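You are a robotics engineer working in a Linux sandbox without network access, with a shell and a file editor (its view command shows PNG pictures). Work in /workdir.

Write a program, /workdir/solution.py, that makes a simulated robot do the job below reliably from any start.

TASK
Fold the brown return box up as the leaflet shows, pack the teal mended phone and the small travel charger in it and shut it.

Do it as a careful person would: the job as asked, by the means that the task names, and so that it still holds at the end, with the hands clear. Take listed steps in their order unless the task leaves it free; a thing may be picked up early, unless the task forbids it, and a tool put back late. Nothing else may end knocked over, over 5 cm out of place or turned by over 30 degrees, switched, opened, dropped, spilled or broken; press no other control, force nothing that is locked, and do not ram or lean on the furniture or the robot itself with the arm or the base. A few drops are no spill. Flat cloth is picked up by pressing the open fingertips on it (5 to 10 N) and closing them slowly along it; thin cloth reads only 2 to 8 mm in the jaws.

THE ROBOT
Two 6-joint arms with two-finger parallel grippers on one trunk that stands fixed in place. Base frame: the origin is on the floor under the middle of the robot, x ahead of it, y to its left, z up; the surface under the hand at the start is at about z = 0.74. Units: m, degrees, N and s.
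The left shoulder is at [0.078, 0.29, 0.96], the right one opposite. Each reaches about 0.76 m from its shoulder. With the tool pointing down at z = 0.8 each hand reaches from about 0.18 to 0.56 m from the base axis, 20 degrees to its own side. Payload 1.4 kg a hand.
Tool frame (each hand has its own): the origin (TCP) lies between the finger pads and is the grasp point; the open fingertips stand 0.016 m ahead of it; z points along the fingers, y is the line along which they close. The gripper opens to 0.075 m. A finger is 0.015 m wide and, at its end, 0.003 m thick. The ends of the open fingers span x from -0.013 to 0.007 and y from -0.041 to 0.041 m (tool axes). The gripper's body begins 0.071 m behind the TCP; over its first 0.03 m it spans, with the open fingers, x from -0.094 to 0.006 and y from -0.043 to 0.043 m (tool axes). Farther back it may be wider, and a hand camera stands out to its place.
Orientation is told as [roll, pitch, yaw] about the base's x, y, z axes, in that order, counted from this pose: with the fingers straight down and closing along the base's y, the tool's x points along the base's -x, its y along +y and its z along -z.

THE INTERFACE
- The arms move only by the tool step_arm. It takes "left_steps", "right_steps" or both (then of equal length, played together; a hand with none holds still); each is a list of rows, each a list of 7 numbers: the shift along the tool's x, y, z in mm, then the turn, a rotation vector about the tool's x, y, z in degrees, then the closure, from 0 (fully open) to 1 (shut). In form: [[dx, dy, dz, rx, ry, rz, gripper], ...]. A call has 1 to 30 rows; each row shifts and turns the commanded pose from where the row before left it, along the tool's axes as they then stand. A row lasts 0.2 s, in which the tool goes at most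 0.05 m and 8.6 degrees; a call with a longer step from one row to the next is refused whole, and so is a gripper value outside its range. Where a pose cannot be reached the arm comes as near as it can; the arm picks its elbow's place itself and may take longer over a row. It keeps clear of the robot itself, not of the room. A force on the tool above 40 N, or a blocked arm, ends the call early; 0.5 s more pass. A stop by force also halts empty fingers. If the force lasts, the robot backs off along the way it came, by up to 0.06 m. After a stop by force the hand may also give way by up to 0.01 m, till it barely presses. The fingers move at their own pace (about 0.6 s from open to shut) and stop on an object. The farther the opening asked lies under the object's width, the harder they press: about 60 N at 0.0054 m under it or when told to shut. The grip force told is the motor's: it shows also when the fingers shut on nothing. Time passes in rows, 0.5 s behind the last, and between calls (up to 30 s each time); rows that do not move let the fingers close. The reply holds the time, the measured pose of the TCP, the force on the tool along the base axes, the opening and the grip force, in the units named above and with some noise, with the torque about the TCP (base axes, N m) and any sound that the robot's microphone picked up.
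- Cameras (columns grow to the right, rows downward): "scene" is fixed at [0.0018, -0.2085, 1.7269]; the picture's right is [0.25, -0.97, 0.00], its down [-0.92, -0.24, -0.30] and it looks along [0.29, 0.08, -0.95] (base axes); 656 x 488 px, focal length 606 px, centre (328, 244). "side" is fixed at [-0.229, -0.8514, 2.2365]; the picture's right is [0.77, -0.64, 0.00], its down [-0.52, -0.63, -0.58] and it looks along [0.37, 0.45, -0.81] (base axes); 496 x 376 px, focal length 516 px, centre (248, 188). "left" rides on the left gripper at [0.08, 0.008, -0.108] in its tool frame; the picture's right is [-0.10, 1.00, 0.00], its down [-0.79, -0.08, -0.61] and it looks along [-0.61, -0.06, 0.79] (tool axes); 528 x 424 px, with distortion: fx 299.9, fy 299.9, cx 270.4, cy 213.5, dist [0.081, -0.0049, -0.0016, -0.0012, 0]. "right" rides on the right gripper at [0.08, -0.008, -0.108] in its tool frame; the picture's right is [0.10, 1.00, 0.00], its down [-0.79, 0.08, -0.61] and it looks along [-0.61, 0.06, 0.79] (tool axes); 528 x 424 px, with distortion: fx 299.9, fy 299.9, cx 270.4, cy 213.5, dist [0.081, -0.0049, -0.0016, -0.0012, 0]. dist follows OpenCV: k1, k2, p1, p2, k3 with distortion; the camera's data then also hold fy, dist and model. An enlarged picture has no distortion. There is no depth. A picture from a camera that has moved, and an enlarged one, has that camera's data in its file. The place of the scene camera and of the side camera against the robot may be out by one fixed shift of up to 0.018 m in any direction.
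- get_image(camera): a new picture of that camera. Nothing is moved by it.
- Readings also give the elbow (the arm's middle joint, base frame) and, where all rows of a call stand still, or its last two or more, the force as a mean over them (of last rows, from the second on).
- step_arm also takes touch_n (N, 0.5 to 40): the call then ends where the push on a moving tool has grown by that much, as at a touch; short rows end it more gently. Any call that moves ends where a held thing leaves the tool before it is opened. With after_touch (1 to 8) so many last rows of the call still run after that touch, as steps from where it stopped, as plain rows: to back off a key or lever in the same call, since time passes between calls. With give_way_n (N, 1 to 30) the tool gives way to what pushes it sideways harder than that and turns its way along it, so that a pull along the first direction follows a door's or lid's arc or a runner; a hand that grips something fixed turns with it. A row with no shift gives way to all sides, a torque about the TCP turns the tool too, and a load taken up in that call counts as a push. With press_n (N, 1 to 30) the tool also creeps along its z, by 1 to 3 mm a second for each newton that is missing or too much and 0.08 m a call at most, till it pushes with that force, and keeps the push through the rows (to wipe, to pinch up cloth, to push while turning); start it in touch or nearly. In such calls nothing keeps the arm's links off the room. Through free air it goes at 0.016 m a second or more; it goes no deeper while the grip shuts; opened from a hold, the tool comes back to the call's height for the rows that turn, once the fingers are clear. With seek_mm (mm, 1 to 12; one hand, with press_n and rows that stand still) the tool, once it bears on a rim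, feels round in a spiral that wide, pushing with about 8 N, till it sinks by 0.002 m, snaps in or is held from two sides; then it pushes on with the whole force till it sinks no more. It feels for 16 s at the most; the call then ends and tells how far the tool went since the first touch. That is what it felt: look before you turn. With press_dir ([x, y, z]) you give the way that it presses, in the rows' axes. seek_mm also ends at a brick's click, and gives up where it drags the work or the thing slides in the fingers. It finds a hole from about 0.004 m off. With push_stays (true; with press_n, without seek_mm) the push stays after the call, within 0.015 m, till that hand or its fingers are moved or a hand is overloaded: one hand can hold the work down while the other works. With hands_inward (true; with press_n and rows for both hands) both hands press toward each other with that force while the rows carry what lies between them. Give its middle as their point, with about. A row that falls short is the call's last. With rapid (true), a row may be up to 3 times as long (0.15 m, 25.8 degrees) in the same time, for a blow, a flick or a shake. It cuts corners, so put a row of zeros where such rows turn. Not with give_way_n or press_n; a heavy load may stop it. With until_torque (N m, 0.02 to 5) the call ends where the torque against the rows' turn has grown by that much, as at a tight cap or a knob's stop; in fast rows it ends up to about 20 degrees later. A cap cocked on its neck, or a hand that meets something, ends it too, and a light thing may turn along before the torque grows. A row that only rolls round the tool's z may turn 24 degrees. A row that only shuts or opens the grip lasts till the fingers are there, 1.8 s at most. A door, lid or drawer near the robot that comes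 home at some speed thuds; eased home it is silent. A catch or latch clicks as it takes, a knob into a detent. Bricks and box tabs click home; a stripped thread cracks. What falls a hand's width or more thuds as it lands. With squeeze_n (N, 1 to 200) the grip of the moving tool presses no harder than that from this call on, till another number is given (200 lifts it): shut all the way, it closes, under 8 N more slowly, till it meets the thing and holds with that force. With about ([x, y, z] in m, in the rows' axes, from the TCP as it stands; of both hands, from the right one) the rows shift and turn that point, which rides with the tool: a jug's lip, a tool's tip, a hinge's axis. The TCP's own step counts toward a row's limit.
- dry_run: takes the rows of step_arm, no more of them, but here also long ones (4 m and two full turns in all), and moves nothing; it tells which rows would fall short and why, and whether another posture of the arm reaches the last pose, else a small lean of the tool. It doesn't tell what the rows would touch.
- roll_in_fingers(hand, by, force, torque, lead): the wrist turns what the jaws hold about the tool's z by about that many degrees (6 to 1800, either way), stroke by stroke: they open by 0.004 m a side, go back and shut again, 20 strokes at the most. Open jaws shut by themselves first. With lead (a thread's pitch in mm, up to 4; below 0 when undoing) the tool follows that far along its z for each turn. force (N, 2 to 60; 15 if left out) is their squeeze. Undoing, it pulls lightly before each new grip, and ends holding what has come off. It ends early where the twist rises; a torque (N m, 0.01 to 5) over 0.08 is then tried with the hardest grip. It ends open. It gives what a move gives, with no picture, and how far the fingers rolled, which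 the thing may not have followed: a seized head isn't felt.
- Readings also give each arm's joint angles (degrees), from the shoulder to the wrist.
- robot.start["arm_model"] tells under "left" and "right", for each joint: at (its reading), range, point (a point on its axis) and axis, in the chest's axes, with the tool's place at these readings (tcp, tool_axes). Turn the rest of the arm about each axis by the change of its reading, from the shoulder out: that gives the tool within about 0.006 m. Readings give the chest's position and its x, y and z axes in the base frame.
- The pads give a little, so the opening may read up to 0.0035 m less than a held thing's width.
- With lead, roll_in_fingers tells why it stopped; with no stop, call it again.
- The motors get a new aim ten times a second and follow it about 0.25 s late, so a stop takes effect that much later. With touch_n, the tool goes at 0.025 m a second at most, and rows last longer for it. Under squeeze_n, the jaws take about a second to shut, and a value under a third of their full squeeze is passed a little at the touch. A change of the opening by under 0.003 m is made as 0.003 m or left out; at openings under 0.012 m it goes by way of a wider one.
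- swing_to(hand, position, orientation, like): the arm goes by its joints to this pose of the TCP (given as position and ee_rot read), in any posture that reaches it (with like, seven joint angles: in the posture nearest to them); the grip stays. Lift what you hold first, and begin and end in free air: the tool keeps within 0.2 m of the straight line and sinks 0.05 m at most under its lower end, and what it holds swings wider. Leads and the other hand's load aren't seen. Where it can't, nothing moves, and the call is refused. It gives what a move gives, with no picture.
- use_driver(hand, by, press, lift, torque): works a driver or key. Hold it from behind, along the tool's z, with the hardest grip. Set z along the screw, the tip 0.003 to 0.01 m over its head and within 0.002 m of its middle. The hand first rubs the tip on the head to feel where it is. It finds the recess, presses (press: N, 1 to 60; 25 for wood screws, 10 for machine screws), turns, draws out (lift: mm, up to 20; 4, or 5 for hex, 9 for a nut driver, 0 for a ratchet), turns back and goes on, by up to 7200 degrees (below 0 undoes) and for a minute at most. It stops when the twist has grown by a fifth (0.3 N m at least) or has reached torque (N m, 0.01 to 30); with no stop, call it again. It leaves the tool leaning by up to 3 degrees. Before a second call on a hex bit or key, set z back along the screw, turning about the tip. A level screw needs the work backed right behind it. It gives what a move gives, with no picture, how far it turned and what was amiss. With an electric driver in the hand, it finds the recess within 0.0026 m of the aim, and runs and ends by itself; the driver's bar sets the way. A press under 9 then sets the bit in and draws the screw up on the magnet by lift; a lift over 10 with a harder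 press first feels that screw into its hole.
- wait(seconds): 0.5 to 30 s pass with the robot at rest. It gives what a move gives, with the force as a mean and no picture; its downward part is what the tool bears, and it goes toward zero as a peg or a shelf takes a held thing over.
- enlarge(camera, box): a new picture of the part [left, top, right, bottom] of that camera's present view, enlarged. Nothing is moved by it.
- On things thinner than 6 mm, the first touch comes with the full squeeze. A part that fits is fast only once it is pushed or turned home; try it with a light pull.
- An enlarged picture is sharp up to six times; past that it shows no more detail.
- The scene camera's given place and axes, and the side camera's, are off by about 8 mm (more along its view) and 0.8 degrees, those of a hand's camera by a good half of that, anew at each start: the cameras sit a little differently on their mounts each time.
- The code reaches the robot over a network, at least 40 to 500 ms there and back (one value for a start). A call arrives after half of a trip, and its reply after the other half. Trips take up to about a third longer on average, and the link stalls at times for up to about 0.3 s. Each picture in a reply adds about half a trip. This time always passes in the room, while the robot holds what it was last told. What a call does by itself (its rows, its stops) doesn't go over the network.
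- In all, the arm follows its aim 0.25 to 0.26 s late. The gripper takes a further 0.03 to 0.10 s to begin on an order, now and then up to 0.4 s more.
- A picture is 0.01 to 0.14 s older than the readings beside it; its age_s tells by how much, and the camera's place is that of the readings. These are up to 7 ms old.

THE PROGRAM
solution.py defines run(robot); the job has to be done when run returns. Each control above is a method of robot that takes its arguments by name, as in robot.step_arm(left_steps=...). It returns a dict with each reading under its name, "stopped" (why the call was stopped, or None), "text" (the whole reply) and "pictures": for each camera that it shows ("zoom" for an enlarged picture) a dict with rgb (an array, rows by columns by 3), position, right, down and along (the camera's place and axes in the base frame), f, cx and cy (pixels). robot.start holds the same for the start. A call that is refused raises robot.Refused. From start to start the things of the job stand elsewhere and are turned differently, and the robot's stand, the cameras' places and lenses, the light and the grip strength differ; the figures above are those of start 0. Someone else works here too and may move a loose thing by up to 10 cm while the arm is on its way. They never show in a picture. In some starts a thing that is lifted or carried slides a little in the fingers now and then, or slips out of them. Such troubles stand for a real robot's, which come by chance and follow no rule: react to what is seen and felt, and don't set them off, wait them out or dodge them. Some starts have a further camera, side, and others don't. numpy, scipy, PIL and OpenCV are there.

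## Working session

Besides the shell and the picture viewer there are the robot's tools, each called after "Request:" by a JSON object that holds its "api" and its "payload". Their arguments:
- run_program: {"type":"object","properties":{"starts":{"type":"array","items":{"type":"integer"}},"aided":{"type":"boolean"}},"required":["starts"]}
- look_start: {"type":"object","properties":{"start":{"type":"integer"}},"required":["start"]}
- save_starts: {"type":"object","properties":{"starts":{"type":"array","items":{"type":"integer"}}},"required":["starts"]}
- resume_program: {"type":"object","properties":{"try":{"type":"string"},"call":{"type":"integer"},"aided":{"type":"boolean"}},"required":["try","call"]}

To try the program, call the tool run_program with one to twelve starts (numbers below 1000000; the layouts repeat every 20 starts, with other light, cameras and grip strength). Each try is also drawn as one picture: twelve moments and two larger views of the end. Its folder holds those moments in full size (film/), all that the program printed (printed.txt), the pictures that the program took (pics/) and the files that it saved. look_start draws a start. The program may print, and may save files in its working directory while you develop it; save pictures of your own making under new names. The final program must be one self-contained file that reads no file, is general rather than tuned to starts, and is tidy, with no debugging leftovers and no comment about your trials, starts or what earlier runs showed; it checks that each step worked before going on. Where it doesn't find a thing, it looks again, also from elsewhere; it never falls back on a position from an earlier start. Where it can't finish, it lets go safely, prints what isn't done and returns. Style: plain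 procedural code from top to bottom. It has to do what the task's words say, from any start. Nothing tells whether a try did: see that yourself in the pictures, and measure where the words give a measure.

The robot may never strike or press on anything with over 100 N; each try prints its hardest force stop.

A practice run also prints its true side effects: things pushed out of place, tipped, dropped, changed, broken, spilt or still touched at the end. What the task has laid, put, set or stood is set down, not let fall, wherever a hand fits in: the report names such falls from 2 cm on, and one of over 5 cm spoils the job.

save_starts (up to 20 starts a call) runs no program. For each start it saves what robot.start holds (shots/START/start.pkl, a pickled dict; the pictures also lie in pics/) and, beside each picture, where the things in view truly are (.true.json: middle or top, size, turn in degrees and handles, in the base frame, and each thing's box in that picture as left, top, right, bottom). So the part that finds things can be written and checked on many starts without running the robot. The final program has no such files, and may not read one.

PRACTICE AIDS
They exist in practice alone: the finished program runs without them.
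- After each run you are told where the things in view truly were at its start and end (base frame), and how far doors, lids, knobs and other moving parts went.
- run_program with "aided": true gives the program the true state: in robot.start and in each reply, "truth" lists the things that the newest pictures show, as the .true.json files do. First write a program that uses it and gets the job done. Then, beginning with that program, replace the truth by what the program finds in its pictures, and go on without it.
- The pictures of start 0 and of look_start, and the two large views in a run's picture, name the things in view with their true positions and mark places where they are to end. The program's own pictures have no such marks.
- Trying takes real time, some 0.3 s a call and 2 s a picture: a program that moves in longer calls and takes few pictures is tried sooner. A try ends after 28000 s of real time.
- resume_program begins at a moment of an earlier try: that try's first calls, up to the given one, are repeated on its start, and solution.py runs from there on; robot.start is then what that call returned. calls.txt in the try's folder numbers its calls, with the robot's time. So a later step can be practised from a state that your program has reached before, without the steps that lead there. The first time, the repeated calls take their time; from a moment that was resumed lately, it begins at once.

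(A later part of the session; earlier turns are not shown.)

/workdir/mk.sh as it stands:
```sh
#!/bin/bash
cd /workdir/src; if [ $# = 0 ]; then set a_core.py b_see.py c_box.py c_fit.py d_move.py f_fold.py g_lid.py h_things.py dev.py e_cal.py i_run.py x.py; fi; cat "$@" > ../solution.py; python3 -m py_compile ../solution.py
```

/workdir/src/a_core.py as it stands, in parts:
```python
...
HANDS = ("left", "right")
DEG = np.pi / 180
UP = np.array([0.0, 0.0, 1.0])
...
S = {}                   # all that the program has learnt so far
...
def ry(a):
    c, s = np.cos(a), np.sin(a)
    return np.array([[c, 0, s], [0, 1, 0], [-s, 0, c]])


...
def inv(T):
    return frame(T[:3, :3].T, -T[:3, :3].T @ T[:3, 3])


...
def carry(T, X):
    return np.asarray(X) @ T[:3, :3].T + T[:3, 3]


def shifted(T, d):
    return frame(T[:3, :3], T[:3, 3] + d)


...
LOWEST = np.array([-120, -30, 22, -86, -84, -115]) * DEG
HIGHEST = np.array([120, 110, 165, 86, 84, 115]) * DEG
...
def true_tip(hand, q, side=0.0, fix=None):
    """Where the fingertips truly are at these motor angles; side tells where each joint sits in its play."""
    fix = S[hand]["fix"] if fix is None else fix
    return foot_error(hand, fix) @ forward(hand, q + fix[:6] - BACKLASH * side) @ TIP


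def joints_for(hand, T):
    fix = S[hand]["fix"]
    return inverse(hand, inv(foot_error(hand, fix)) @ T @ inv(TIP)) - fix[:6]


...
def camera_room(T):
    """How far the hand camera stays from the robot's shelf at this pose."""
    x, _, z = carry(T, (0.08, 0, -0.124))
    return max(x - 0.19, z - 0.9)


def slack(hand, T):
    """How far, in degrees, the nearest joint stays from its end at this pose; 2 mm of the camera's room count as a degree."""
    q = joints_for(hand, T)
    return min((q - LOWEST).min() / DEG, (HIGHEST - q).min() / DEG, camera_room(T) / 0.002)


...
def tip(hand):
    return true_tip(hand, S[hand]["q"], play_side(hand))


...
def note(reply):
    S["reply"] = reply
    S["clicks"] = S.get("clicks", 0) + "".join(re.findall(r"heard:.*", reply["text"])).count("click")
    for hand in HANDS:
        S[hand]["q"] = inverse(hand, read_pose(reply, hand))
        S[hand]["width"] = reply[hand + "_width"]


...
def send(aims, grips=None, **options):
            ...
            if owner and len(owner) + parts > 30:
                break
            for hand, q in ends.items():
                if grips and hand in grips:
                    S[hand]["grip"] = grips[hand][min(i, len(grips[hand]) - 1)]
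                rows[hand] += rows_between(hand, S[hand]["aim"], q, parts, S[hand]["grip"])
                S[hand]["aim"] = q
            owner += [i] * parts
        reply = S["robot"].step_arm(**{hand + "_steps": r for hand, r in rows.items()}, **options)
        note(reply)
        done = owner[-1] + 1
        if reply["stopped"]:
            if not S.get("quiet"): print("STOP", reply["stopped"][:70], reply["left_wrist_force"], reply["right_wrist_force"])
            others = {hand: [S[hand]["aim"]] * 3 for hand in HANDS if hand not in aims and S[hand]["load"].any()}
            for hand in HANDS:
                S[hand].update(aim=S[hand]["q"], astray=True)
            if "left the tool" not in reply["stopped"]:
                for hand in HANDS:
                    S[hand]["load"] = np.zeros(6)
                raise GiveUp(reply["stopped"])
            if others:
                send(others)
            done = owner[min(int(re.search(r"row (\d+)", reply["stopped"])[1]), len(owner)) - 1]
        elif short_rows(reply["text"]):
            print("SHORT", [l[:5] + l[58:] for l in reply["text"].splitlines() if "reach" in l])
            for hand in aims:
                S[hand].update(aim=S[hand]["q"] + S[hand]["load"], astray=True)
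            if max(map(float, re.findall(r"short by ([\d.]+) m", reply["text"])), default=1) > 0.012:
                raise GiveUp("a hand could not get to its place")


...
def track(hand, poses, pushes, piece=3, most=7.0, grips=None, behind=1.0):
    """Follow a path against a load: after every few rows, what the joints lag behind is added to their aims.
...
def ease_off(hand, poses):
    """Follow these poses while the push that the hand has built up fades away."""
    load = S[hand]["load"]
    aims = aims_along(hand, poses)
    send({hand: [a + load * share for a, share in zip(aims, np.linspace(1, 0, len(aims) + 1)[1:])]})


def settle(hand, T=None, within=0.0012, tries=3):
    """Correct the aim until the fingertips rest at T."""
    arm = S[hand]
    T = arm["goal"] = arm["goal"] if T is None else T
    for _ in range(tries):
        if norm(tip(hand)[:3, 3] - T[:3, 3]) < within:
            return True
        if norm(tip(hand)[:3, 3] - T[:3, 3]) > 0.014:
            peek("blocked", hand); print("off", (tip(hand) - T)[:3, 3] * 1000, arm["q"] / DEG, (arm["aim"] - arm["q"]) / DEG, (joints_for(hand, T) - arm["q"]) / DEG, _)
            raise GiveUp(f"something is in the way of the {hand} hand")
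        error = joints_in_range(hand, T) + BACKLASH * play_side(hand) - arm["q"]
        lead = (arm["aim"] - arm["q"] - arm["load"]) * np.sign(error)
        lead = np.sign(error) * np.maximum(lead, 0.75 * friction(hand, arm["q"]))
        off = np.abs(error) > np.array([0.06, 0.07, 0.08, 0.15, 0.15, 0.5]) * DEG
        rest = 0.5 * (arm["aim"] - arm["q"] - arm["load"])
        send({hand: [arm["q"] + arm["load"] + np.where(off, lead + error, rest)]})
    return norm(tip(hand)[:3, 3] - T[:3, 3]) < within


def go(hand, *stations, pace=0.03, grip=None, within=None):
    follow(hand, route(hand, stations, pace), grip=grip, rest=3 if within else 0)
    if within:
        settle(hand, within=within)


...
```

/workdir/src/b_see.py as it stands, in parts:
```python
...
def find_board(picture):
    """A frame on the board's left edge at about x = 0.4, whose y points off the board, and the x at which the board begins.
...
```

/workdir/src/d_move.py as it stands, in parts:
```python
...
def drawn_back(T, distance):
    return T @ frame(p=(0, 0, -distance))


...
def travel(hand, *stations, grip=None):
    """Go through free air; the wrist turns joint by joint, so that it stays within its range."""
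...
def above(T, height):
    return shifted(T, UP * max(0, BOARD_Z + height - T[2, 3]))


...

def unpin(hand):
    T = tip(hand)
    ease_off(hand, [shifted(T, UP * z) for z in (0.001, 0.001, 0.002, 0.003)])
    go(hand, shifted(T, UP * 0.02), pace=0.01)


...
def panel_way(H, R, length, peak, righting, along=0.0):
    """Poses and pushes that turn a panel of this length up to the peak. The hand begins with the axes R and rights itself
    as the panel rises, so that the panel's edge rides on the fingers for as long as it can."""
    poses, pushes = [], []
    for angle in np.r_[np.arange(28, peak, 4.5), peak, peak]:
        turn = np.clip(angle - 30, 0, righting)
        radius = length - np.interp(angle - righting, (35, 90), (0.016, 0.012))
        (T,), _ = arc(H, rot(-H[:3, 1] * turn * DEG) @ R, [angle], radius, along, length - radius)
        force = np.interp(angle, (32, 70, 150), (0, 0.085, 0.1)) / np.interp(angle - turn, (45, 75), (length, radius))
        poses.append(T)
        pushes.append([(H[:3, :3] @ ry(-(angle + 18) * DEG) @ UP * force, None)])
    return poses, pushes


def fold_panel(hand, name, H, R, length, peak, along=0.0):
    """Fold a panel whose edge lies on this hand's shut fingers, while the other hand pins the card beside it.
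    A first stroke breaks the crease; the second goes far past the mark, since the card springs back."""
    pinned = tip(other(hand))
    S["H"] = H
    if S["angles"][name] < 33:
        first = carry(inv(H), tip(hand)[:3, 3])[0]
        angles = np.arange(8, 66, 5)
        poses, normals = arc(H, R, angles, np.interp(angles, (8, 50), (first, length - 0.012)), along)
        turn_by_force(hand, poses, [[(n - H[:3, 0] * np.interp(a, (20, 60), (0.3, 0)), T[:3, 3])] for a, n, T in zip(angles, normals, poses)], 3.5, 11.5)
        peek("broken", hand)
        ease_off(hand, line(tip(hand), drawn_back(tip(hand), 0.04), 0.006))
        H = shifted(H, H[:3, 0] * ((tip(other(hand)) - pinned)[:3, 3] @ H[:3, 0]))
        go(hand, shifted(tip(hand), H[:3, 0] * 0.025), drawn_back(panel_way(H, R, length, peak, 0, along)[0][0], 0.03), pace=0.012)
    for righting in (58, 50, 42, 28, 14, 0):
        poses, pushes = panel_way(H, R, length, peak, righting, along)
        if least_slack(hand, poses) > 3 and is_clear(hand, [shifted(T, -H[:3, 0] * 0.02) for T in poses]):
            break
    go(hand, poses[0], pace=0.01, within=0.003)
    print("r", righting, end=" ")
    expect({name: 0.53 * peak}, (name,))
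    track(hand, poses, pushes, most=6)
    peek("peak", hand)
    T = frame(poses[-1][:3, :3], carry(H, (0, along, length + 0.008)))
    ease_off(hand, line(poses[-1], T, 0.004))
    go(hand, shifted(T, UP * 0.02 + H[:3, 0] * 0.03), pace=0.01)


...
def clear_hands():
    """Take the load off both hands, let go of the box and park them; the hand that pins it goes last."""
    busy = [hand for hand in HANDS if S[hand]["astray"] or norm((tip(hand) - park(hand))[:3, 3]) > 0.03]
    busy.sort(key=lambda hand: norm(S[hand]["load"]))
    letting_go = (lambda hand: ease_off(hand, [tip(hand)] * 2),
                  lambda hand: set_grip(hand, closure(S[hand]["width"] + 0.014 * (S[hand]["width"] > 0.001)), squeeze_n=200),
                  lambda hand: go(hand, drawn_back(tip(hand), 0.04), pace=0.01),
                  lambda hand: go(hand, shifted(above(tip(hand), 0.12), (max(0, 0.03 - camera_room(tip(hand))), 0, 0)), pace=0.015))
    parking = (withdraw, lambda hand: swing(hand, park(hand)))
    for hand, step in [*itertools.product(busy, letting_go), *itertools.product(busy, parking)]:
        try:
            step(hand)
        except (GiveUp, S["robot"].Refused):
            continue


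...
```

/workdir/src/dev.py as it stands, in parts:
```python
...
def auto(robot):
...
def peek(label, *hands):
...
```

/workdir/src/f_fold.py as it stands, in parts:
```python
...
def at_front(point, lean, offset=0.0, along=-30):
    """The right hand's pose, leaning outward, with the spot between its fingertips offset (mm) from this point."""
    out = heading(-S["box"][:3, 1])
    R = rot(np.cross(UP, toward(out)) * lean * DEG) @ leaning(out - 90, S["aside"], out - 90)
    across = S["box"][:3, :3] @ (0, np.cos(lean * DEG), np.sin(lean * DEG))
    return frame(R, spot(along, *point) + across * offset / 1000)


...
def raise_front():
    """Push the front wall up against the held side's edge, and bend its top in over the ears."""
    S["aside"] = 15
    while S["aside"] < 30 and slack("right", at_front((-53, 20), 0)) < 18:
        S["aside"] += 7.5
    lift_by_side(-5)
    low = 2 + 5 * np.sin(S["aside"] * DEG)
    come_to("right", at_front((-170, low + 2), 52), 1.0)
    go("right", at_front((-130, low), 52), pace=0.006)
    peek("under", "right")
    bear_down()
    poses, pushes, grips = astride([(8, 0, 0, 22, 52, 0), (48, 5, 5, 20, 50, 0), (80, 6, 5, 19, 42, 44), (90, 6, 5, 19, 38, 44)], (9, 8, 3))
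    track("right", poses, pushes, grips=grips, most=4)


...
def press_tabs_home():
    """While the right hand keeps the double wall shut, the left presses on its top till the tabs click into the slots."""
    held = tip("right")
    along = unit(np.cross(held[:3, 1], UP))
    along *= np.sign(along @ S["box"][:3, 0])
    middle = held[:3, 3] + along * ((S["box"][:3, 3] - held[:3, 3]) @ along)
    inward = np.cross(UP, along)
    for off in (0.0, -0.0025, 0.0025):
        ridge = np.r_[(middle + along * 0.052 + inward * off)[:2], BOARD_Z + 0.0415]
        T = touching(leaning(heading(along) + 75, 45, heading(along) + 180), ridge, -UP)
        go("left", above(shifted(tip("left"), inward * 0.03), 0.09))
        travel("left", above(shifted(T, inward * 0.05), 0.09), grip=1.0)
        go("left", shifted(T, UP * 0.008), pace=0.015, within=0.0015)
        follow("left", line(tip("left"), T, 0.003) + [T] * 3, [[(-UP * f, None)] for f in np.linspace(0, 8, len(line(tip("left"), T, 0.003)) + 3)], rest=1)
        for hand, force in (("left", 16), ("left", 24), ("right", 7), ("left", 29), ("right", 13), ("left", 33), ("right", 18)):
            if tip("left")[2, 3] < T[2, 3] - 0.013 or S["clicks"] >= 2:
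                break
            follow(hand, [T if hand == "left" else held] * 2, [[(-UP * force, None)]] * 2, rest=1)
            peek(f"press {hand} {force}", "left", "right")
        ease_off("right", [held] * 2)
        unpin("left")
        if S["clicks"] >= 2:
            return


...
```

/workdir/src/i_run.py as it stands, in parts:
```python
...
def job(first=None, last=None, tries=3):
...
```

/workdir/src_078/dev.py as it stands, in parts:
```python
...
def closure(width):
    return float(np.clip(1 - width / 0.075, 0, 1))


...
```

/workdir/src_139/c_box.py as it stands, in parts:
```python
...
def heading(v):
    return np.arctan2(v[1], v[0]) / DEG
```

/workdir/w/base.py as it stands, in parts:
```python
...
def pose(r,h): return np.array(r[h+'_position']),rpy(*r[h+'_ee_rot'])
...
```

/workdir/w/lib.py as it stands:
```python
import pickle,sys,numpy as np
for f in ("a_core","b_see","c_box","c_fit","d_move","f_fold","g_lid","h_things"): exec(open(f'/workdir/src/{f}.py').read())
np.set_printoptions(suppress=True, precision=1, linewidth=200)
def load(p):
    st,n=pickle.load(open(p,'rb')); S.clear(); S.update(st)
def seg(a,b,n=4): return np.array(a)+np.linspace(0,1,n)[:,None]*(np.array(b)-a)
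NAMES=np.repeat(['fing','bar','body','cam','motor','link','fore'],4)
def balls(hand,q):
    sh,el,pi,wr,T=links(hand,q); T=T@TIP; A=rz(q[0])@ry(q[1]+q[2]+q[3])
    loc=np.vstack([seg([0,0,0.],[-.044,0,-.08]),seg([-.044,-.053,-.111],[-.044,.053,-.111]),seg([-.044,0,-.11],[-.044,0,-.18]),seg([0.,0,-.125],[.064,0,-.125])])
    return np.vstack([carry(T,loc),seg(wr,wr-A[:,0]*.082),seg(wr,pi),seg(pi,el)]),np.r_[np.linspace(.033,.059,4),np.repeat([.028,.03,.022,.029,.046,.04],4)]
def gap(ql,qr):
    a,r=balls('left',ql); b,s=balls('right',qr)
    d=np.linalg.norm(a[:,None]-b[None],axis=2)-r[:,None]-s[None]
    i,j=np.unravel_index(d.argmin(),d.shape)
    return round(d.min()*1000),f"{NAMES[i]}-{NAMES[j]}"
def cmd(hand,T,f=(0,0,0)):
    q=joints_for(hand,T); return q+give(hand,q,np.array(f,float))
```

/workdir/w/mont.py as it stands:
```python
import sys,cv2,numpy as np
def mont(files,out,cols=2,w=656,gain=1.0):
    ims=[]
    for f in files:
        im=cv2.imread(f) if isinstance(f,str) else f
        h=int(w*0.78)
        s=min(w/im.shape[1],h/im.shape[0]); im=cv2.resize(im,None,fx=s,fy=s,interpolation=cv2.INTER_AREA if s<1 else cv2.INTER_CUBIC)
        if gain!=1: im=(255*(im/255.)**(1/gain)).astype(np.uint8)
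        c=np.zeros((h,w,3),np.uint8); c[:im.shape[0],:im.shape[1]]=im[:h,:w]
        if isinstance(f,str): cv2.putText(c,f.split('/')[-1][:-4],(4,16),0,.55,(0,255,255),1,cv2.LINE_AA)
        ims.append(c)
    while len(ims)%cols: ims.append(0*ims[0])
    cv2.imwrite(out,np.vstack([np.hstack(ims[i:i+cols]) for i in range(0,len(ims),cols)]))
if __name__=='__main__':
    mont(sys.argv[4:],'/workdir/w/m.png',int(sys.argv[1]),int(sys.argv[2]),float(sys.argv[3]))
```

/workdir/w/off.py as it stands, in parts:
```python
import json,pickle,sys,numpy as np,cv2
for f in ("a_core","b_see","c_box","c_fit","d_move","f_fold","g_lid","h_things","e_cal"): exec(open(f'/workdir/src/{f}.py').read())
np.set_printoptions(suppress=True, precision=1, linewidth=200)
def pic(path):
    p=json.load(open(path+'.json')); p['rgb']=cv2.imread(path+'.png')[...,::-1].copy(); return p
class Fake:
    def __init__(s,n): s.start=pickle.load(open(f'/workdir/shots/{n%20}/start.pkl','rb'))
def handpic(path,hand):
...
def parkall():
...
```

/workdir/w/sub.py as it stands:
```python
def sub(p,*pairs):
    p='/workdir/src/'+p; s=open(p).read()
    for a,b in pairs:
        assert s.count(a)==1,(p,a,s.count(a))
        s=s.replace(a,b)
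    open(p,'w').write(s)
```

```bash
cd /workdir && ls runs/141_start36/*blocked*png runs/141_start23/*blocked*png; python3 w/mont.py 3 520 0.8 runs/141_start36/*blocked*png runs/141_start23/*blocked*png; cat > w/t54.py <<'E'
exec(open('/workdir/w/off.py').read())
import glob
for d,ck in (('141_start36','395'),('141_start23','385')):
    st,n=pickle.load(open(f'/workdir/runs/{d}/ck_{ck}.pkl','rb')); S.clear(); S.update(st)
    for h in HANDS: print(h,S[h]['q']/DEG,(S[h]['aim']-S[h]['q'])/DEG,S[h]['astray'],S[h]['load'])
    for f in sorted(glob.glob(f'/workdir/runs/{d}/*blocked.pkl')):
        p,t,s=pickle.load(open(f,'rb')); print(f[-20:],p['q']/DEG,p['side'])
E
python3 w/t54.py; awk '$1>=395 && $1<=423 {printf "%s:%s:%s ", $1,$2,substr($4,1,4)}' runs/141_start36/calls.txt; echo;  awk '$1>=395 && $1<=423 {printf "%s:%s:%s ", $1,$2,substr($4,1,4)}' runs/142_start36/calls.txt
```

```text
runs/141_start23/p_399_blocked.png
runs/141_start36/p_407_blocked.png
runs/141_start36/p_437_blocked.png
left [ 37.1  -2.6 107.7  78.3  -1.4  38.4] [ 0.6 -0.   0.4  0.  -0.4 -0.1] False [0. 0. 0. 0. 0. 0.]
right [-38.4  -4.4 108.9  73.1  -1.1 -38.4] [-0.1 -0.8  0.7  0.6  1.3 -1.3] False [0. 0. 0. 0. 0. 0.]
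36/p_407_blocked.pkl [-35.8  73.   36.2  65.8  16.5  53.4] [ 1.  -0.6  1.  -1.  -1.   1. ]
36/p_437_blocked.pkl [-35.6  72.7  37.5  65.3  16.6  53.8] [-0.5  1.   0.4  1.  -0.5 -0.9]
left [ 37.5  -4.3 109.4  74.9  -0.7  35. ] [ 0.6  0.3 -0.5 -0.4 -0.7 -0.3] False [0. 0. 0. 0. 0. 0.]
right [-38.   -2.6 107.4  76.6   0.5 -37.5] [-0.1 -0.5  0.3  1.   1.  -1.3] False [0. 0. 0. 0. 0. 0.]
23/p_399_blocked.pkl [-5.8 40.4 98.4 39.6 35.2 82.5] [ 0.6 -1.  -0.9 -1.  -1.   0.3]
395:581.7:enla 396:582.8:dry_ 397:583.6:step 398:587.0:step 399:588.8:step 400:589.6:step 401:590.4:step 402:593.2:step 403:593.3:dry_ 404:594.1:step 405:598.3:step 406:600.3:step 407:600.4:get_ 408:601.4:step 409:602.8:step 410:604.4:step 411:606.3:step 412:607.9:step 413:609.0:step 414:610.6:step 415:612.6:step 416:613.7:step 417:617.9:step 418:618.7:swin 419:619.7:step 420:622.7:step 421:623.5:swin 422:623.6:enla 423:624.0:dry_ 
395:581.7:enla 396:581.9:dry_ 397:582.6:step 398:586.1:step 399:587.9:step 400:588.6:step 401:589.4:step 402:590.2:step 403:593.2:step 404:593.3:dry_ 405:594.1:step 406:598.3:step 407:600.1:step 408:600.9:step 409:601.6:step 410:602.9:step 411:603.6:step 412:604.4:step 413:605.6:step 414:606.4:step 415:607.2:step 416:608.4:step 417:609.5:step 418:611.2:step 419:612.9:step 420:614.1:step 421:614.9:step 422:615.9:step 423:619.1:step 
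```

View /workdir/w/m.png

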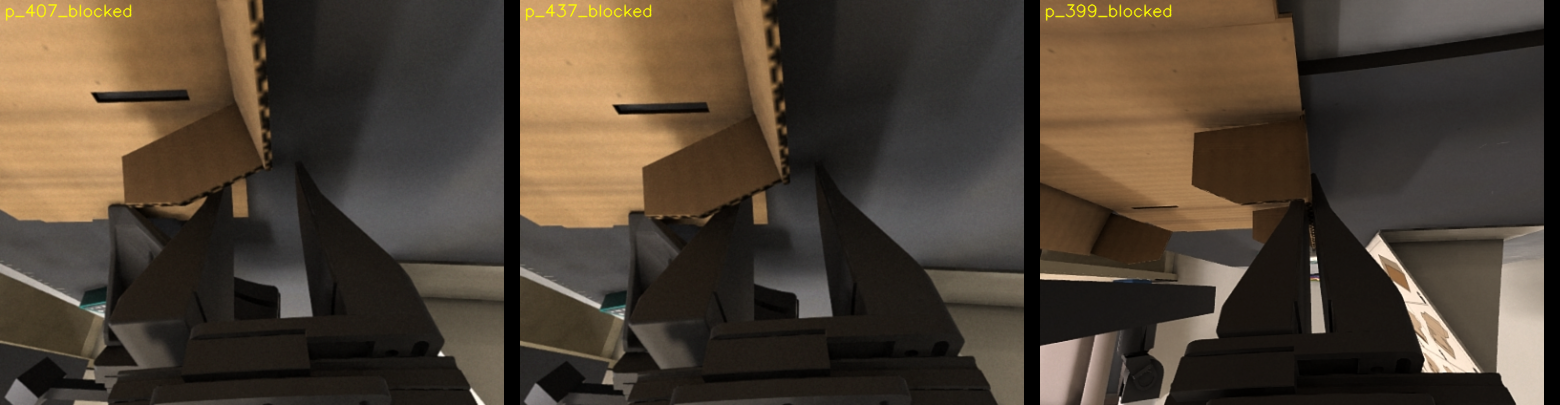

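```bash
cd /workdir && python3 - <<'E'
import sys,re; sys.path.insert(0,'w')
from sub import sub
sub('a_core.py',('''print("SHORT", [l[:5] + l[58:] for l in reply["text"].splitlines() if "reach" in l])''','''print("SHORT", where(), [l[:5] + re.sub("the arm would|short by| degrees", "", l[58:]) for l in reply["text"].splitlines() if "reach" in l])'''),
('''print("STOP", reply["stopped"][:70], reply["left_wrist_force"], reply["right_wrist_force"])''','''print("STOP", where(), reply["stopped"][11:70])'''),
('''peek("blocked", hand); print("off", ''','''peek("blocked", hand); print("off", where(), '''),
('''        reply = S["robot"].step_arm(**{hand + "_steps": r for hand, r in rows.items()}, **options)
        note(reply)
''','''        was = {h: S[h]["q"] for h in HANDS}
        reply = S["robot"].step_arm(**{hand + "_steps": r for hand, r in rows.items()}, **options)
        note(reply); log(aims, was)
'''),
('''def slack(hand, T):
    """How far, in degrees, the nearest joint stays from its end at this pose; 2 mm of the camera's room count as a degree."""
    q = joints_for(hand, T)
    return min((q - LOWEST).min() / DEG, (HIGHEST - q).min() / DEG, camera_room(T) / 0.002)''','''def joint_slack(hand, T):
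    """How far, in degrees, the nearest joint stays from its end at this pose."""
    q = joints_for(hand, T)
    return min((q - LOWEST).min(), (HIGHEST - q).min()) / DEG


def slack(hand, T):
    """The joints' slack, or less where the camera has little room; 2 mm of that count as a degree."""
    return min(joint_slack(hand, T), camera_room(T) / 0.002)'''))
sub('f_fold.py',('and slack("right", at_front((-53, 20), 0)) < 18:\n        S["aside"] += 7.5','and joint_slack("right", at_front((-53, 20), 0)) < 18:\n        S["aside"] += 7.5\n    print("aside", S["aside"], end=" ")'))
s=open('src/dev.py').read()
s+='''

def where():
    import traceback
    return "/".join(f"{f.name[:9]}:{f.lineno}" if i == 0 else f.name[:9] for i, f in enumerate(
        [f for f in traceback.extract_stack()[::-1] if f.name not in ("where", "send", "follow", "go", "settle", "<lambda>", "travel", "come_to")][:2]))


def log(aims, was):
    with open("log.pkl", "ab") as f:
        for h in aims:
            pickle.dump((S["robot"].n, h, where(), np.array(aims[h]), was[h], S[h]["q"], S[h]["load"], S[h].get("goal"), S[h]["fix"], S["reply"][h + "_wrist_force"]), f)
'''
open('src/dev.py','w').write(s)
E
grep -n "def slack" -A5 src_108/a_core.py; ./mk.sh
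```

```text
189:def slack(hand, T):
190-    """How far, in degrees, the nearest joint stays from its end at this pose; 4 mm of the camera's room count as a degree."""
191-    q = joints_for(hand, T)
192-    return min((q - LOWEST).min() / DEG, (HIGHEST - q).min() / DEG, camera_room(T) / 0.004)
193-
194-
```

Request:
{"api": "resume_program", "payload": {"try": "141_start23", "call": 385, "aided": true}}

```text
start 23: the program ran to its end; ended at 849 s after 99 calls; force stops 0; side effects: none; picture: runs/144_start23/film.png
truly, at the start (base frame, m): brown return box middle [0.36, 0.168, 0.747], turned -36.0 degrees; teal mended phone middle [0.382, -0.218, 0.754], turned -21.0 degrees; brown return box inside top [0.361, 0.169, 0.749], turned -36.0 degrees; small travel charger middle [0.432, -0.121, 0.757], turned 101.0 degrees; brown return box front wall middle [0.313, 0.102, 0.747], turned to -0.0 degrees (shut 90.0, open 0.0); brown return box wall top middle [0.299, 0.083, 0.747], turned to 0.0 degrees (shut 90.0, open 0.0); brown return box inner wall middle [0.286, 0.065, 0.747], turned to 0.0 degrees (shut 90.0, open 0.0); brown return box left front ear middle [0.23, 0.16, 0.747], turned to 0.0 degrees (shut 90.0, open 0.0); brown return box left side middle [0.278, 0.227, 0.747], turned to 0.0 degrees (shut 90.0, open 0.0); brown return box right front ear middle [0.394, 0.042, 0.747], turned to -0.0 degrees (shut 90.0, open 0.0); brown return box right side middle [0.442, 0.109, 0.747], turned to -0.0 degrees (shut 90.0, open 0.0); brown return box back wall middle [0.407, 0.234, 0.747], turned to 0.0 degrees (shut 90.0, open 0.0); brown return box left back ear middle [0.325, 0.292, 0.747], turned to 0.0 degrees (shut 90.0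, open 0.0); brown return box right back ear middle [0.489, 0.174, 0.747], turned to 0.0 degrees (shut 90.0, open 0.0); brown return box lid middle [0.452, 0.296, 0.747], turned to -0.0 degrees (shut 90.0, open 0.0); brown return box left lid wing middle [0.379, 0.351, 0.747], turned to 0.0 degrees (shut 90.0, open 0.0)
truly, at the end (base frame, m): brown return box middle [0.416, 0.206, 0.748], turned -6.0 degrees; teal mended phone middle [0.382, -0.218, 0.754], turned -21.0 degrees; brown return box inside top [0.416, 0.207, 0.749], turned -6.0 degrees; small travel charger middle [0.432, -0.121, 0.757], turned 101.0 degrees; brown return box left lid wing middle [0.343, 0.374, 0.744], turned to 0.2 degrees (shut 90.0, open 0.0); brown return box left back ear middle [0.363, 0.268, 0.767], turned to 95.2 degrees (shut 90.0, open 0.0); brown return box lid flap middle [0.441, 0.433, 0.741], turned to 0.0 degrees (shut 90.0, open 0.0); brown return box lid middle [0.433, 0.362, 0.744], turned to -0.7 degrees (shut 90.0, open 0.0); brown return box left side middle [0.334, 0.215, 0.767], turned to 88.4 degrees (shut 90.0, open 0.0); brown return box back wall middle [0.425, 0.286, 0.747], turned to -1.2 degrees (shut 90.0, open 0.0); brown return box left front ear middle [0.352, 0.154, 0.768], turned to 89.5 degrees (shut 90.0, open 0.0); brown return box right back ear middle [0.482, 0.256, 0.767], turned to 93.9 degrees (shut 90.0, open 0.0); brown return box right lid wing middle [0.524, 0.355, 0.744], turned to 1.3 degrees (shut 90.0, open 0.0); brown return box wall top middle [0.41, 0.148, 0.788], turned to 81.6 degrees (shut 90.0, open 0.0); brown return box inner wall middle [0.41, 0.151, 0.769], turned to 97.3 degrees (shut 90.0, open 0.0); brown return box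 front wall middle [0.409, 0.144, 0.768], turned to 89.3 degrees (shut 90.0, open 0.0)
truly, parts that move: brown return box front wall turns from 90 (shut) to 0 (open) degrees: -0 at the start, -0 to 91.7 on the way, 89.3 at the end; brown return box wall top turns from 90 (shut) to 0 (open) degrees: 0 at the start, -0.2 to 97.8 on the way, 81.6 at the end; brown return box inner wall turns from 90 (shut) to 0 (open) degrees: 0 at the start, 0 to 108.5 on the way, 97.3 at the end; brown return box left front ear turns from 90 (shut) to 0 (open) degrees: 0 at the start, 0 to 115.1 on the way, 89.5 at the end; brown return box left side turns from 90 (shut) to 0 (open) degrees: 0 at the start, 0 to 92 on the way, 88.4 at the end; brown return box right front ear turns from 90 (shut) to 0 (open) degrees: -0 at the start, -0 to 109.3 on the way, 89.5 at the end; brown return box right side turns from 90 (shut) to 0 (open) degrees: -0 at the start, -0 to 92.3 on the way, 88.4 at the end; brown return box back wall turns from 90 (shut) to 0 (open) degrees: 0 at the start, -1.4 to 1.5 on the way, -1.2 at the end
aside 15 f 4.9 f 4.9 >> 464 click, click SHORT unpin:1075/press_tab ['left row 2 (row 2:  meet the other arm;  0.007 m and 1.0)']
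SHORT withdraw:1057/finish_fr ['left row 1 (row 1:  meet the other arm;  0.041 m and 2.0)']
Could not front this time: a hand could not get to its place
484 front 418,209,-6
```

```bash
cd /workdir && cat > w/logs.py <<'E'
exec(open('/workdir/w/lib.py').read())
def readlog(d):
    out=[]
    with open(f'/workdir/runs/{d}/log.pkl','rb') as f:
        while True:
            try: out.append(pickle.load(f))
            except EOFError: return out
E
cat > w/t55.py <<'E'
exec(open('/workdir/w/logs.py').read())
load('/workdir/runs/141_start23/ck_385.pkl')
q={h:S[h]['q'] for h in HANDS}; a=dict(q)
for n,h,wh,aims,was,qq,ld,goal,fix,F in readlog('144_start23'):
    q[h]=qq; a[h]=aims[-1]
    if n>440: print(n,h[0],wh[:22],np.int32(carry(inv(S['box']),true_tip(h,qq)[:3,3])*1000),np.int32(carry(inv(S['box']),true_tip(h,aims[-1])[:3,3])*1000),gap(q['left'],q['right']),gap(a['left'],a['right']))
E
python3 w/t55.py | head -42
```

```text
441 l log:2080/track [-91  44  26] [-82  43  29] (50, 'fing-bar') (37, 'fing-bar')
442 l log:2080/track [-88  44  28] [-75  44  32] (47, 'fing-bar') (34, 'fing-bar')
443 l log:2080/track [-86  45  29] [-72  45  32] (46, 'fing-bar') (34, 'fing-bar')
444 r log:2080/turn_by_f [-29 -54  30] [-44 -81   2] (39, 'fing-bar') (32, 'fing-bar')
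445 l log:2080/ease_off [-89  42  29] [-88  41  29] (37, 'fing-bar') (34, 'fing-bar')
446 l log:2080/roll_fron [-104   42   29] [-101   44   30] (46, 'fing-bar') (43, 'fing-bar')
447 l log:2080/roll_fron [-94  86  71] [-99  88  76] (70, 'fing-bar') (81, 'fing-bar')
448 r log:2080/slope_dow [-29 -54  29] [-43 -77   0] (61, 'fing-bar') (72, 'fing-bar')
449 r log:2080/slope_dow [-28 -48   7] [-38 -55 -17] (50, 'fing-bar') (53, 'fing-motor')
450 r log:2080/slope_dow [-30 -49   0] [-47 -66 -35] (50, 'fing-bar') (56, 'fing-motor')
451 r log:2080/ease_off [-27 -49   2] [-25 -47  15] (54, 'fing-bar') (58, 'fing-bar')
452 r log:2080/set_grip [-27 -50   4] [-25 -47  15] (54, 'fing-bar') (58, 'fing-bar')
453 r log:2080/set_grip [-27 -49   4] [-25 -47  15] (54, 'fing-bar') (58, 'fing-bar')
454 r log:2080/set_grip [-27 -49   4] [-25 -47  15] (54, 'fing-bar') (58, 'fing-bar')
455 l log:2080/press_tab [-101  114   86] [-103  118   87] (81, 'fing-bar') (85, 'fing-bar')
456 l log:2080/press_tab [50 -1 84] [49 -4 84] (-20, 'fing-fing') (-21, 'fing-fing')
457 l log:2080/press_tab [ 47 -52  45] [ 44 -54  40] (-23, 'fing-fing') (-20, 'fing-fing')
458 l log:2080/press_tab [ 51 -51  47] [ 59 -50  60] (-21, 'fing-fing') (-18, 'fing-fing')
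459 l log:2080/press_tab [ 51 -48  48] [ 54 -44  60] (-21, 'fing-fing') (-21, 'fing-fing')
460 l log:2080/press_tab [ 51 -48  49] [ 54 -46  62] (-23, 'fing-fing') (-22, 'fing-fing')
461 l log:2080/press_tab [ 52 -49  40] [ 53 -33   0] (-16, 'fing-fing') (6, 'cam-bar')
462 l log:2080/press_tab [ 53 -47  38] [ 50 -17 -24] (-15, 'fing-fing') (15, 'fore-motor')
463 l log:2080/press_tab [ 52 -47  37] [ 53  -3 -41] (-15, 'fing-fing') (12, 'fore-motor')
464 r log:2080/press_tab [-31 -49   2] [-40 -63 -18] (-13, 'fing-fing') (21, 'cam-bar')
465 r log:2080/ease_off [-29 -49   3] [-26 -52   0] (-14, 'fing-fing') (16, 'fore-motor')
466 l log:2080/ease_off [ 51 -50  43] [ 58 -53  55] (-18, 'fing-fing') (-24, 'fing-fing')
467 l log:2080/unpin [ 52 -48  44] [ 59 -45  68] (-18, 'fing-fing') (-29, 'fing-fing')
468 l log:2080/withdraw [ 52 -48  44] [ 55 -46 170] (-18, 'fing-fing') (0, 'fing-motor')
469 l log:2080/ease_off [ 52 -48  45] [ 52 -48  44] (-19, 'fing-fing') (-23, 'fing-fing')
470 l log:2080/set_grip [ 52 -48  45] [ 52 -48  44] (-18, 'fing-fing') (-23, 'fing-fing')
471 l log:2080/clear_han [ 61 -24  72] [ 65 -16  84] (-20, 'fing-fing') (-17, 'fing-fing')
472 l log:2080/clear_han [ 60 -23 104] [ 64 -27 131] (-23, 'fing-fing') (-11, 'fing-fing')
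473 r log:2080/ease_off [  2 -16  31] [-10 -25  18] (-43, 'fing-fing') (-31, 'fing-fing')
474 r log:2080/set_grip [ -5 -20  28] [-10 -25  18] (-39, 'fing-fing') (-31, 'fing-fing')
475 r log:2080/clear_han [-21 -23  62] [-22 -24  75] (-10, 'fing-fing') (-11, 'fing-fing')
476 r log:2080/clear_han [-18 -23 114] [-17 -28 107] (8, 'fore-motor') (-4, 'fing-fing')
477 l log:2080/withdraw [ 73 -25 175] [ 66 -27 172] (-9, 'fing-fing') (-19, 'fing-fing')
478 l log:2080/withdraw [-169  284  224] [-175  285  212] (188, 'bar-motor') (190, 'bar-motor')
481 r log:2080/withdraw [-15 -16 168] [-21 -26 147] (191, 'bar-bar') (189, 'bar-motor')
482 r log:2080/withdraw [-151 -634  211] [-155 -633  212] (528, 'fore-fore') (525, 'fore-fore')
```

```bash
cd /workdir && python3 - <<'E'
import sys,re; sys.path.insert(0,'w')
from sub import sub
sub('dev.py',('("where", "send", ','("where", "log", "send", '))
sub('d_move.py',('''def unpin(hand):
    T = tip(hand)
    ease_off(hand, [shifted(T, UP * z) for z in (0.001, 0.001, 0.002, 0.003)])
    go(hand, shifted(T, UP * 0.02), pace=0.01)''','''def unpin(hand, away=UP * 0.02):
    T = tip(hand)
    ease_off(hand, [shifted(T, UP * z) for z in (0.001, 0.001, 0.002, 0.003)])
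    go(hand, shifted(T, away), pace=0.01)'''),
('''closure(S[hand]["width"] + 0.014 * (S[hand]["width"] > 0.001)), squeeze_n=200),
                  lambda hand: go(hand, drawn_back(tip(hand), 0.04), pace=0.01),''','''closure(max(S[hand]["width"] + 0.014, 0.055) * (S[hand]["width"] > 0.001)), squeeze_n=200),
                  lambda hand: go(hand, drawn_back(tip(hand), 0.075), pace=0.012),'''))
sub('f_fold.py',('''        ease_off("right", [held] * 2)
        unpin("left")
''','''        ease_off("right", [held] * 2)
        unpin("left", inward * 0.075 + UP * 0.04)
'''),('''        go("left", above(shifted(tip("left"), inward * 0.03), 0.09))
        travel("left", above(shifted(T, inward * 0.05), 0.09), grip=1.0)
        go("left", shifted(T, UP * 0.008), pace''','''        go("left", above(shifted(tip("left"), inward * 0.02), 0.085))
        travel("left", above(shifted(T, inward * 0.07), 0.085), grip=1.0)
        go("left", shifted(T, UP * 0.007), pace'''),('middle + along * 0.052','middle + along * 0.056'),('heading(along) + 75, 45,','heading(along) + 75, 48,'))
E
cat > src/x.py <<'E'


def run(robot):
    at = auto(robot)
    S["edge"], S["near"] = find_board(S["scene"])
    S["peeks"] = ["blocked", "tipped", "under", "pinned", "broken", "peak"]
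    S["mute"] = ["inner", "top"]
    S["trace"] = "polar"
    job("first", "first", 1)
E
./mk.sh
```

```text
(no output)
```

Request:
{"api": "resume_program", "payload": {"try": "141_start31", "call": 69, "aided": true}}

```text
start 31: the program ran to its end; ended at 203 s after 70 calls; force stops 0; side effects: none; picture: runs/145_start31/film.png
truly, at the start (base frame, m): brown return box middle [0.503, 0.169, 0.747], turned -93.0 degrees; teal mended phone middle [0.51, -0.158, 0.754], turned 116.0 degrees; brown return box inside top [0.504, 0.169, 0.749], turned -93.0 degrees; small travel charger middle [0.405, -0.106, 0.757], turned 83.0 degrees; brown return box left front ear middle [0.426, 0.274, 0.747], turned to -0.0 degrees (shut 90.0, open 0.0); brown return box inner wall middle [0.376, 0.176, 0.747], turned to 0.0 degrees (shut 90.0, open 0.0); brown return box left side middle [0.508, 0.27, 0.747], turned to 0.0 degrees (shut 90.0, open 0.0); brown return box wall top middle [0.399, 0.175, 0.747], turned to 0.0 degrees (shut 90.0, open 0.0); brown return box front wall middle [0.421, 0.174, 0.747], turned to -0.0 degrees (shut 90.0, open 0.0)
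truly, at the end (base frame, m): brown return box middle [0.376, 0.237, 0.747], turned -92.0 degrees; teal mended phone middle [0.51, -0.158, 0.754], turned 116.0 degrees; brown return box inside top [0.378, 0.236, 0.749], turned -92.0 degrees; small travel charger middle [0.405, -0.106, 0.757], turned 83.0 degrees; brown return box left front ear middle [0.298, 0.34, 0.747], turned to 0.0 degrees (shut 90.0, open 0.0); brown return box left side middle [0.38, 0.338, 0.747], turned to -1.0 degrees (shut 90.0, open 0.0); brown return box inner wall middle [0.25, 0.241, 0.748], turned to -0.0 degrees (shut 90.0, open 0.0); brown return box wall top middle [0.272, 0.24, 0.748], turned to 0.0 degrees (shut 90.0, open 0.0); brown return box front wall middle [0.295, 0.239, 0.748], turned to 0.0 degrees (shut 90.0, open 0.0); brown return box left back ear middle [0.46, 0.334, 0.747], turned to 0.0 degrees (shut 90.0, open 0.0); brown return box right front ear middle [0.291, 0.145, 0.762], turned to 0.0 degrees (shut 90.0, open 0.0); brown return box back wall middle [0.458, 0.234, 0.747], turned to 0.0 degrees (shut 90.0, open 0.0); brown return box right side middle [0.373, 0.142, 0.762], turned to 47.4 degrees (shut 90.0, open 0.0); brown return box left lid wing middle [0.539, 0.322, 0.747], turned to 0.0 degrees (shut 90.0, open 0.0); brown return box lid middle [0.534, 0.231, 0.747], turned to -0.0 degrees (shut 90.0, open 0.0); brown return box right back ear middle [0.453, 0.139, 0.762], turned to -0.0 degrees (shut 90.0, open 0.0)
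truly, parts that move: brown return box left front ear turns from 90 (shut) to 0 (open) degrees: -0 at the start, -0 to -0 on the way, 0 at the end; brown return box inner wall turns from 90 (shut) to 0 (open) degrees: 0 at the start, 0 to 0 on the way, -0 at the end; brown return box left side turns from 90 (shut) to 0 (open) degrees: 0 at the start, -1 to 0 on the way, -1 at the end; brown return box wall top turns from 90 (shut) to 0 (open) degrees: 0 at the start, 0 to 0 on the way, 0 at the end; brown return box front wall turns from 90 (shut) to 0 (open) degrees: -0 at the start, -0 to -0 on the way, 0 at the end; brown return box right front ear turns from 90 (shut) to 0 (open) degrees: -0 at the start, -0 to -0 on the way, 0 at the end; brown return box right side turns from 90 (shut) to 0 (open) degrees: 0 at the start, 0 to 86.3 on the way, 47.4 at the end; brown return box back wall turns from 90 (shut) to 0 (open) degrees: -0 at the start, -0.9 to -0 on the way, 0 at the end
tipped l[-111   -4   -6] w0 F[0 1 9] box-1+1-0t6 |  
under r[114  -3  -3] w0 F[-1 -1  6] box-1+1-0t7 |  
pinned l[ 3  1 -3] w0 F[-1  1 23] r[116   0  -3] w0 F[-1 -1  6] box-2+2-0t0 | Rside 12 
f 6.3 broken r[85  1 33] w0 F[-1 -4 -1] box-3+2-0t0 | Rside 86 
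r 28 [-3  0  2] true 42 r22 n-7 root -1,0
[-3  2  3] true 53 r25 n-6 root -1,-0
[2 0 0] true 60 r26 n-8 root -1,-0
[ 4 -1 -3] true 70 r24 n-6 root -1,0
[ 7 -2 -6] true 75 r22 n-5 root -1,-0
[  9  -3 -10] true 81 r17 n-4 root -1,0
[ 15  -4 -11] true 82 r15 n-3 root -1,0
[ 20  -4 -10] true 83 r13 n-3 root -2,0
[ 22  -4 -10] true 86 r8 n-2 root -2,-0
[ 21  -5 -11] true 85 r7 n-1 root -2,-0
peak r[80 -5  7] w0 F[ -4 -13   2] box-3+2-0t0 | Rside 85 
139 first 369,238,-92 Rside 49(47)
NOT DONE: could not first
```

```bash
cd /workdir && python3 - <<'E'
import sys,re; sys.path.insert(0,'w')
from sub import sub
sub('d_move.py',('track(hand, poses, pushes, most=6)','track(hand, poses, pushes, piece=2, most=6, behind=0.0055)'),('ry(-(angle + 18) * DEG)','ry(-(angle + 12) * DEG)'))
E
sed -i 's/S\["peeks"\] = .*/S["peeks"] = ["blocked", "peak"]/' src/x.py; ./mk.sh
```

```text
(no output)
```

Request:
{"api": "resume_program", "payload": {"try": "141_start31", "call": 69, "aided": true}}

```text
start 31: the program ran to its end; ended at 224 s after 110 calls; force stops 0; side effects: none; picture: runs/146_start31/film.png
truly, at the start (base frame, m): brown return box middle [0.503, 0.169, 0.747], turned -93.0 degrees; teal mended phone middle [0.51, -0.158, 0.754], turned 116.0 degrees; brown return box inside top [0.504, 0.169, 0.749], turned -93.0 degrees; small travel charger middle [0.405, -0.106, 0.757], turned 83.0 degrees; brown return box left front ear middle [0.426, 0.274, 0.747], turned to -0.0 degrees (shut 90.0, open 0.0); brown return box inner wall middle [0.376, 0.176, 0.747], turned to 0.0 degrees (shut 90.0, open 0.0); brown return box left side middle [0.508, 0.27, 0.747], turned to 0.0 degrees (shut 90.0, open 0.0); brown return box wall top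 middle [0.399, 0.175, 0.747], turned to 0.0 degrees (shut 90.0, open 0.0); brown return box front wall middle [0.421, 0.174, 0.747], turned to -0.0 degrees (shut 90.0, open 0.0)
truly, at the end (base frame, m): brown return box middle [0.377, 0.233, 0.747], turned -91.0 degrees; teal mended phone middle [0.511, -0.158, 0.754], turned 116.0 degrees; brown return box inside top [0.379, 0.233, 0.749], turned -91.0 degrees; small travel charger middle [0.405, -0.106, 0.757], turned 83.0 degrees; brown return box left front ear middle [0.297, 0.336, 0.747], turned to 0.0 degrees (shut 90.0, open 0.0); brown return box left side middle [0.38, 0.334, 0.747], turned to -1.1 degrees (shut 90.0, open 0.0); brown return box inner wall middle [0.251, 0.236, 0.748], turned to -0.0 degrees (shut 90.0, open 0.0); brown return box wall top middle [0.273, 0.236, 0.748], turned to 0.0 degrees (shut 90.0, open 0.0); brown return box front wall middle [0.296, 0.235, 0.748], turned to 0.0 degrees (shut 90.0, open 0.0); brown return box left back ear middle [0.46, 0.332, 0.747], turned to 0.0 degrees (shut 90.0, open 0.0); brown return box right front ear middle [0.292, 0.14, 0.761], turned to 0.0 degrees (shut 90.0, open 0.0); brown return box back wall middle [0.458, 0.231, 0.747], turned to -0.0 degrees (shut 90.0, open 0.0); brown return box left lid wing middle [0.539, 0.32, 0.747], turned to 0.0 degrees (shut 90.0, open 0.0); brown return box right side middle [0.375, 0.137, 0.761], turned to 43.3 degrees (shut 90.0, open 0.0); brown return box lid middle [0.534, 0.229, 0.747], turned to 0.0 degrees (shut 90.0, open 0.0); brown return box right back ear middle [0.455, 0.136, 0.761], turned to -0.0 degrees (shut 90.0, open 0.0)
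truly, parts that move: brown return box left front ear turns from 90 (shut) to 0 (open) degrees: -0 at the start, -0 to -0 on the way, 0 at the end; brown return box inner wall turns from 90 (shut) to 0 (open) degrees: 0 at the start, 0 to 0 on the way, -0 at the end; brown return box left side turns from 90 (shut) to 0 (open) degrees: 0 at the start, -1.2 to 0 on the way, -1.1 at the end; brown return box wall top turns from 90 (shut) to 0 (open) degrees: 0 at the start, 0 to 0 on the way, 0 at the end; brown return box front wall turns from 90 (shut) to 0 (open) degrees: -0 at the start, -0 to -0 on the way, 0 at the end; brown return box left back ear turns from 90 (shut) to 0 (open) degrees: 0 at the start, 0 to 0 on the way, 0 at the end; brown return box back wall turns from 90 (shut) to 0 (open) degrees: -0.6 at the start, -0.6 to 0 on the way, -0 at the end; brown return box right front ear turns from 90 (shut) to 0 (open) degrees: 0 at the start, 0 to 0 on the way, 0 at the end
f 5.6 r 28 [ 0  1 -3] true 32 r22 n-11 root 0,0
[ 1 -2 -6] true 36 r21 n-11 root -0,-0
[ 4 -3 -6] true 34 r24 n-14 root -0,0
[ 4 -2 -6] true 35 r24 n-13 root -0,0
[ 2  0 -4] true 38 r23 n-12 root 0,0
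[-6  2 10] true 63 r27 n-4 root -0,0
[-2  1  8] true 59 r28 n-6 root -0,-0
[-1  1  6] true 56 r27 n-7 root -0,0
[1 0 2] true 52 r25 n-8 root 1,0
[-3  0 -1] true 62 r21 n-7 root -0,0
[ 2  0 -6] true 65 r20 n-8 root 0,-0
[ 2  0 -6] true 65 r20 n-8 root 0,-0
[ 2 -1 -7] true 66 r19 n-9 root -0,-0
[ 1 -1 -6] true 66 r19 n-8 root -0,-0
[ 0 -1 -6] true 67 r19 n-8 root 0,0
[ 6 -1 -8] true 68 r19 n-7 root 1,0
[ 0 -1  1] true 78 r25 n-4 root -0,0
[2 0 6] true 85 r31 n-4 root 0,-0
[-10   2  15] true 45 r24 n32 root -0,-0
[-22   0  17] true 44 r18 n42 root -0,-0
[-10  -3   7] true 44 r19 n27 root -0,-0
[ 6 -2 -8] true 44 r19 n6 root 1,-0
[ 5  4 -1] true 43 r20 n15 root 0,0
[ 4  3 -2] true 43 r19 n15 root 0,0
[ 1  0 -2] true 43 r14 n20 root 0,0
[ 2  1 -3] true 43 r10 n21 root 0,0
[ 5 -2 -6] true 43 r6 n19 root 0,0
[ 1  1 -2] true 43 r6 n24 root 0,0
[ 4 -1  0] true 43 r6 n25 root 0,0
[ 8 -1 -8] true 43 r-2 n17 root 0,0
[ 3 -2 -5] true 43 r-3 n22 root 0,0
[ 0 -1 -2] true 43 r-4 n26 root 0,0
[ 1 -1  0] true 43 r-4 n27 root 0,0
peak r[60 -1 17] w0 F[-2 -2  1] box+0+3-0t0 | Rside 43 
179 first 370,235,-91 Rside 45(43)
NOT DONE: could not first
```

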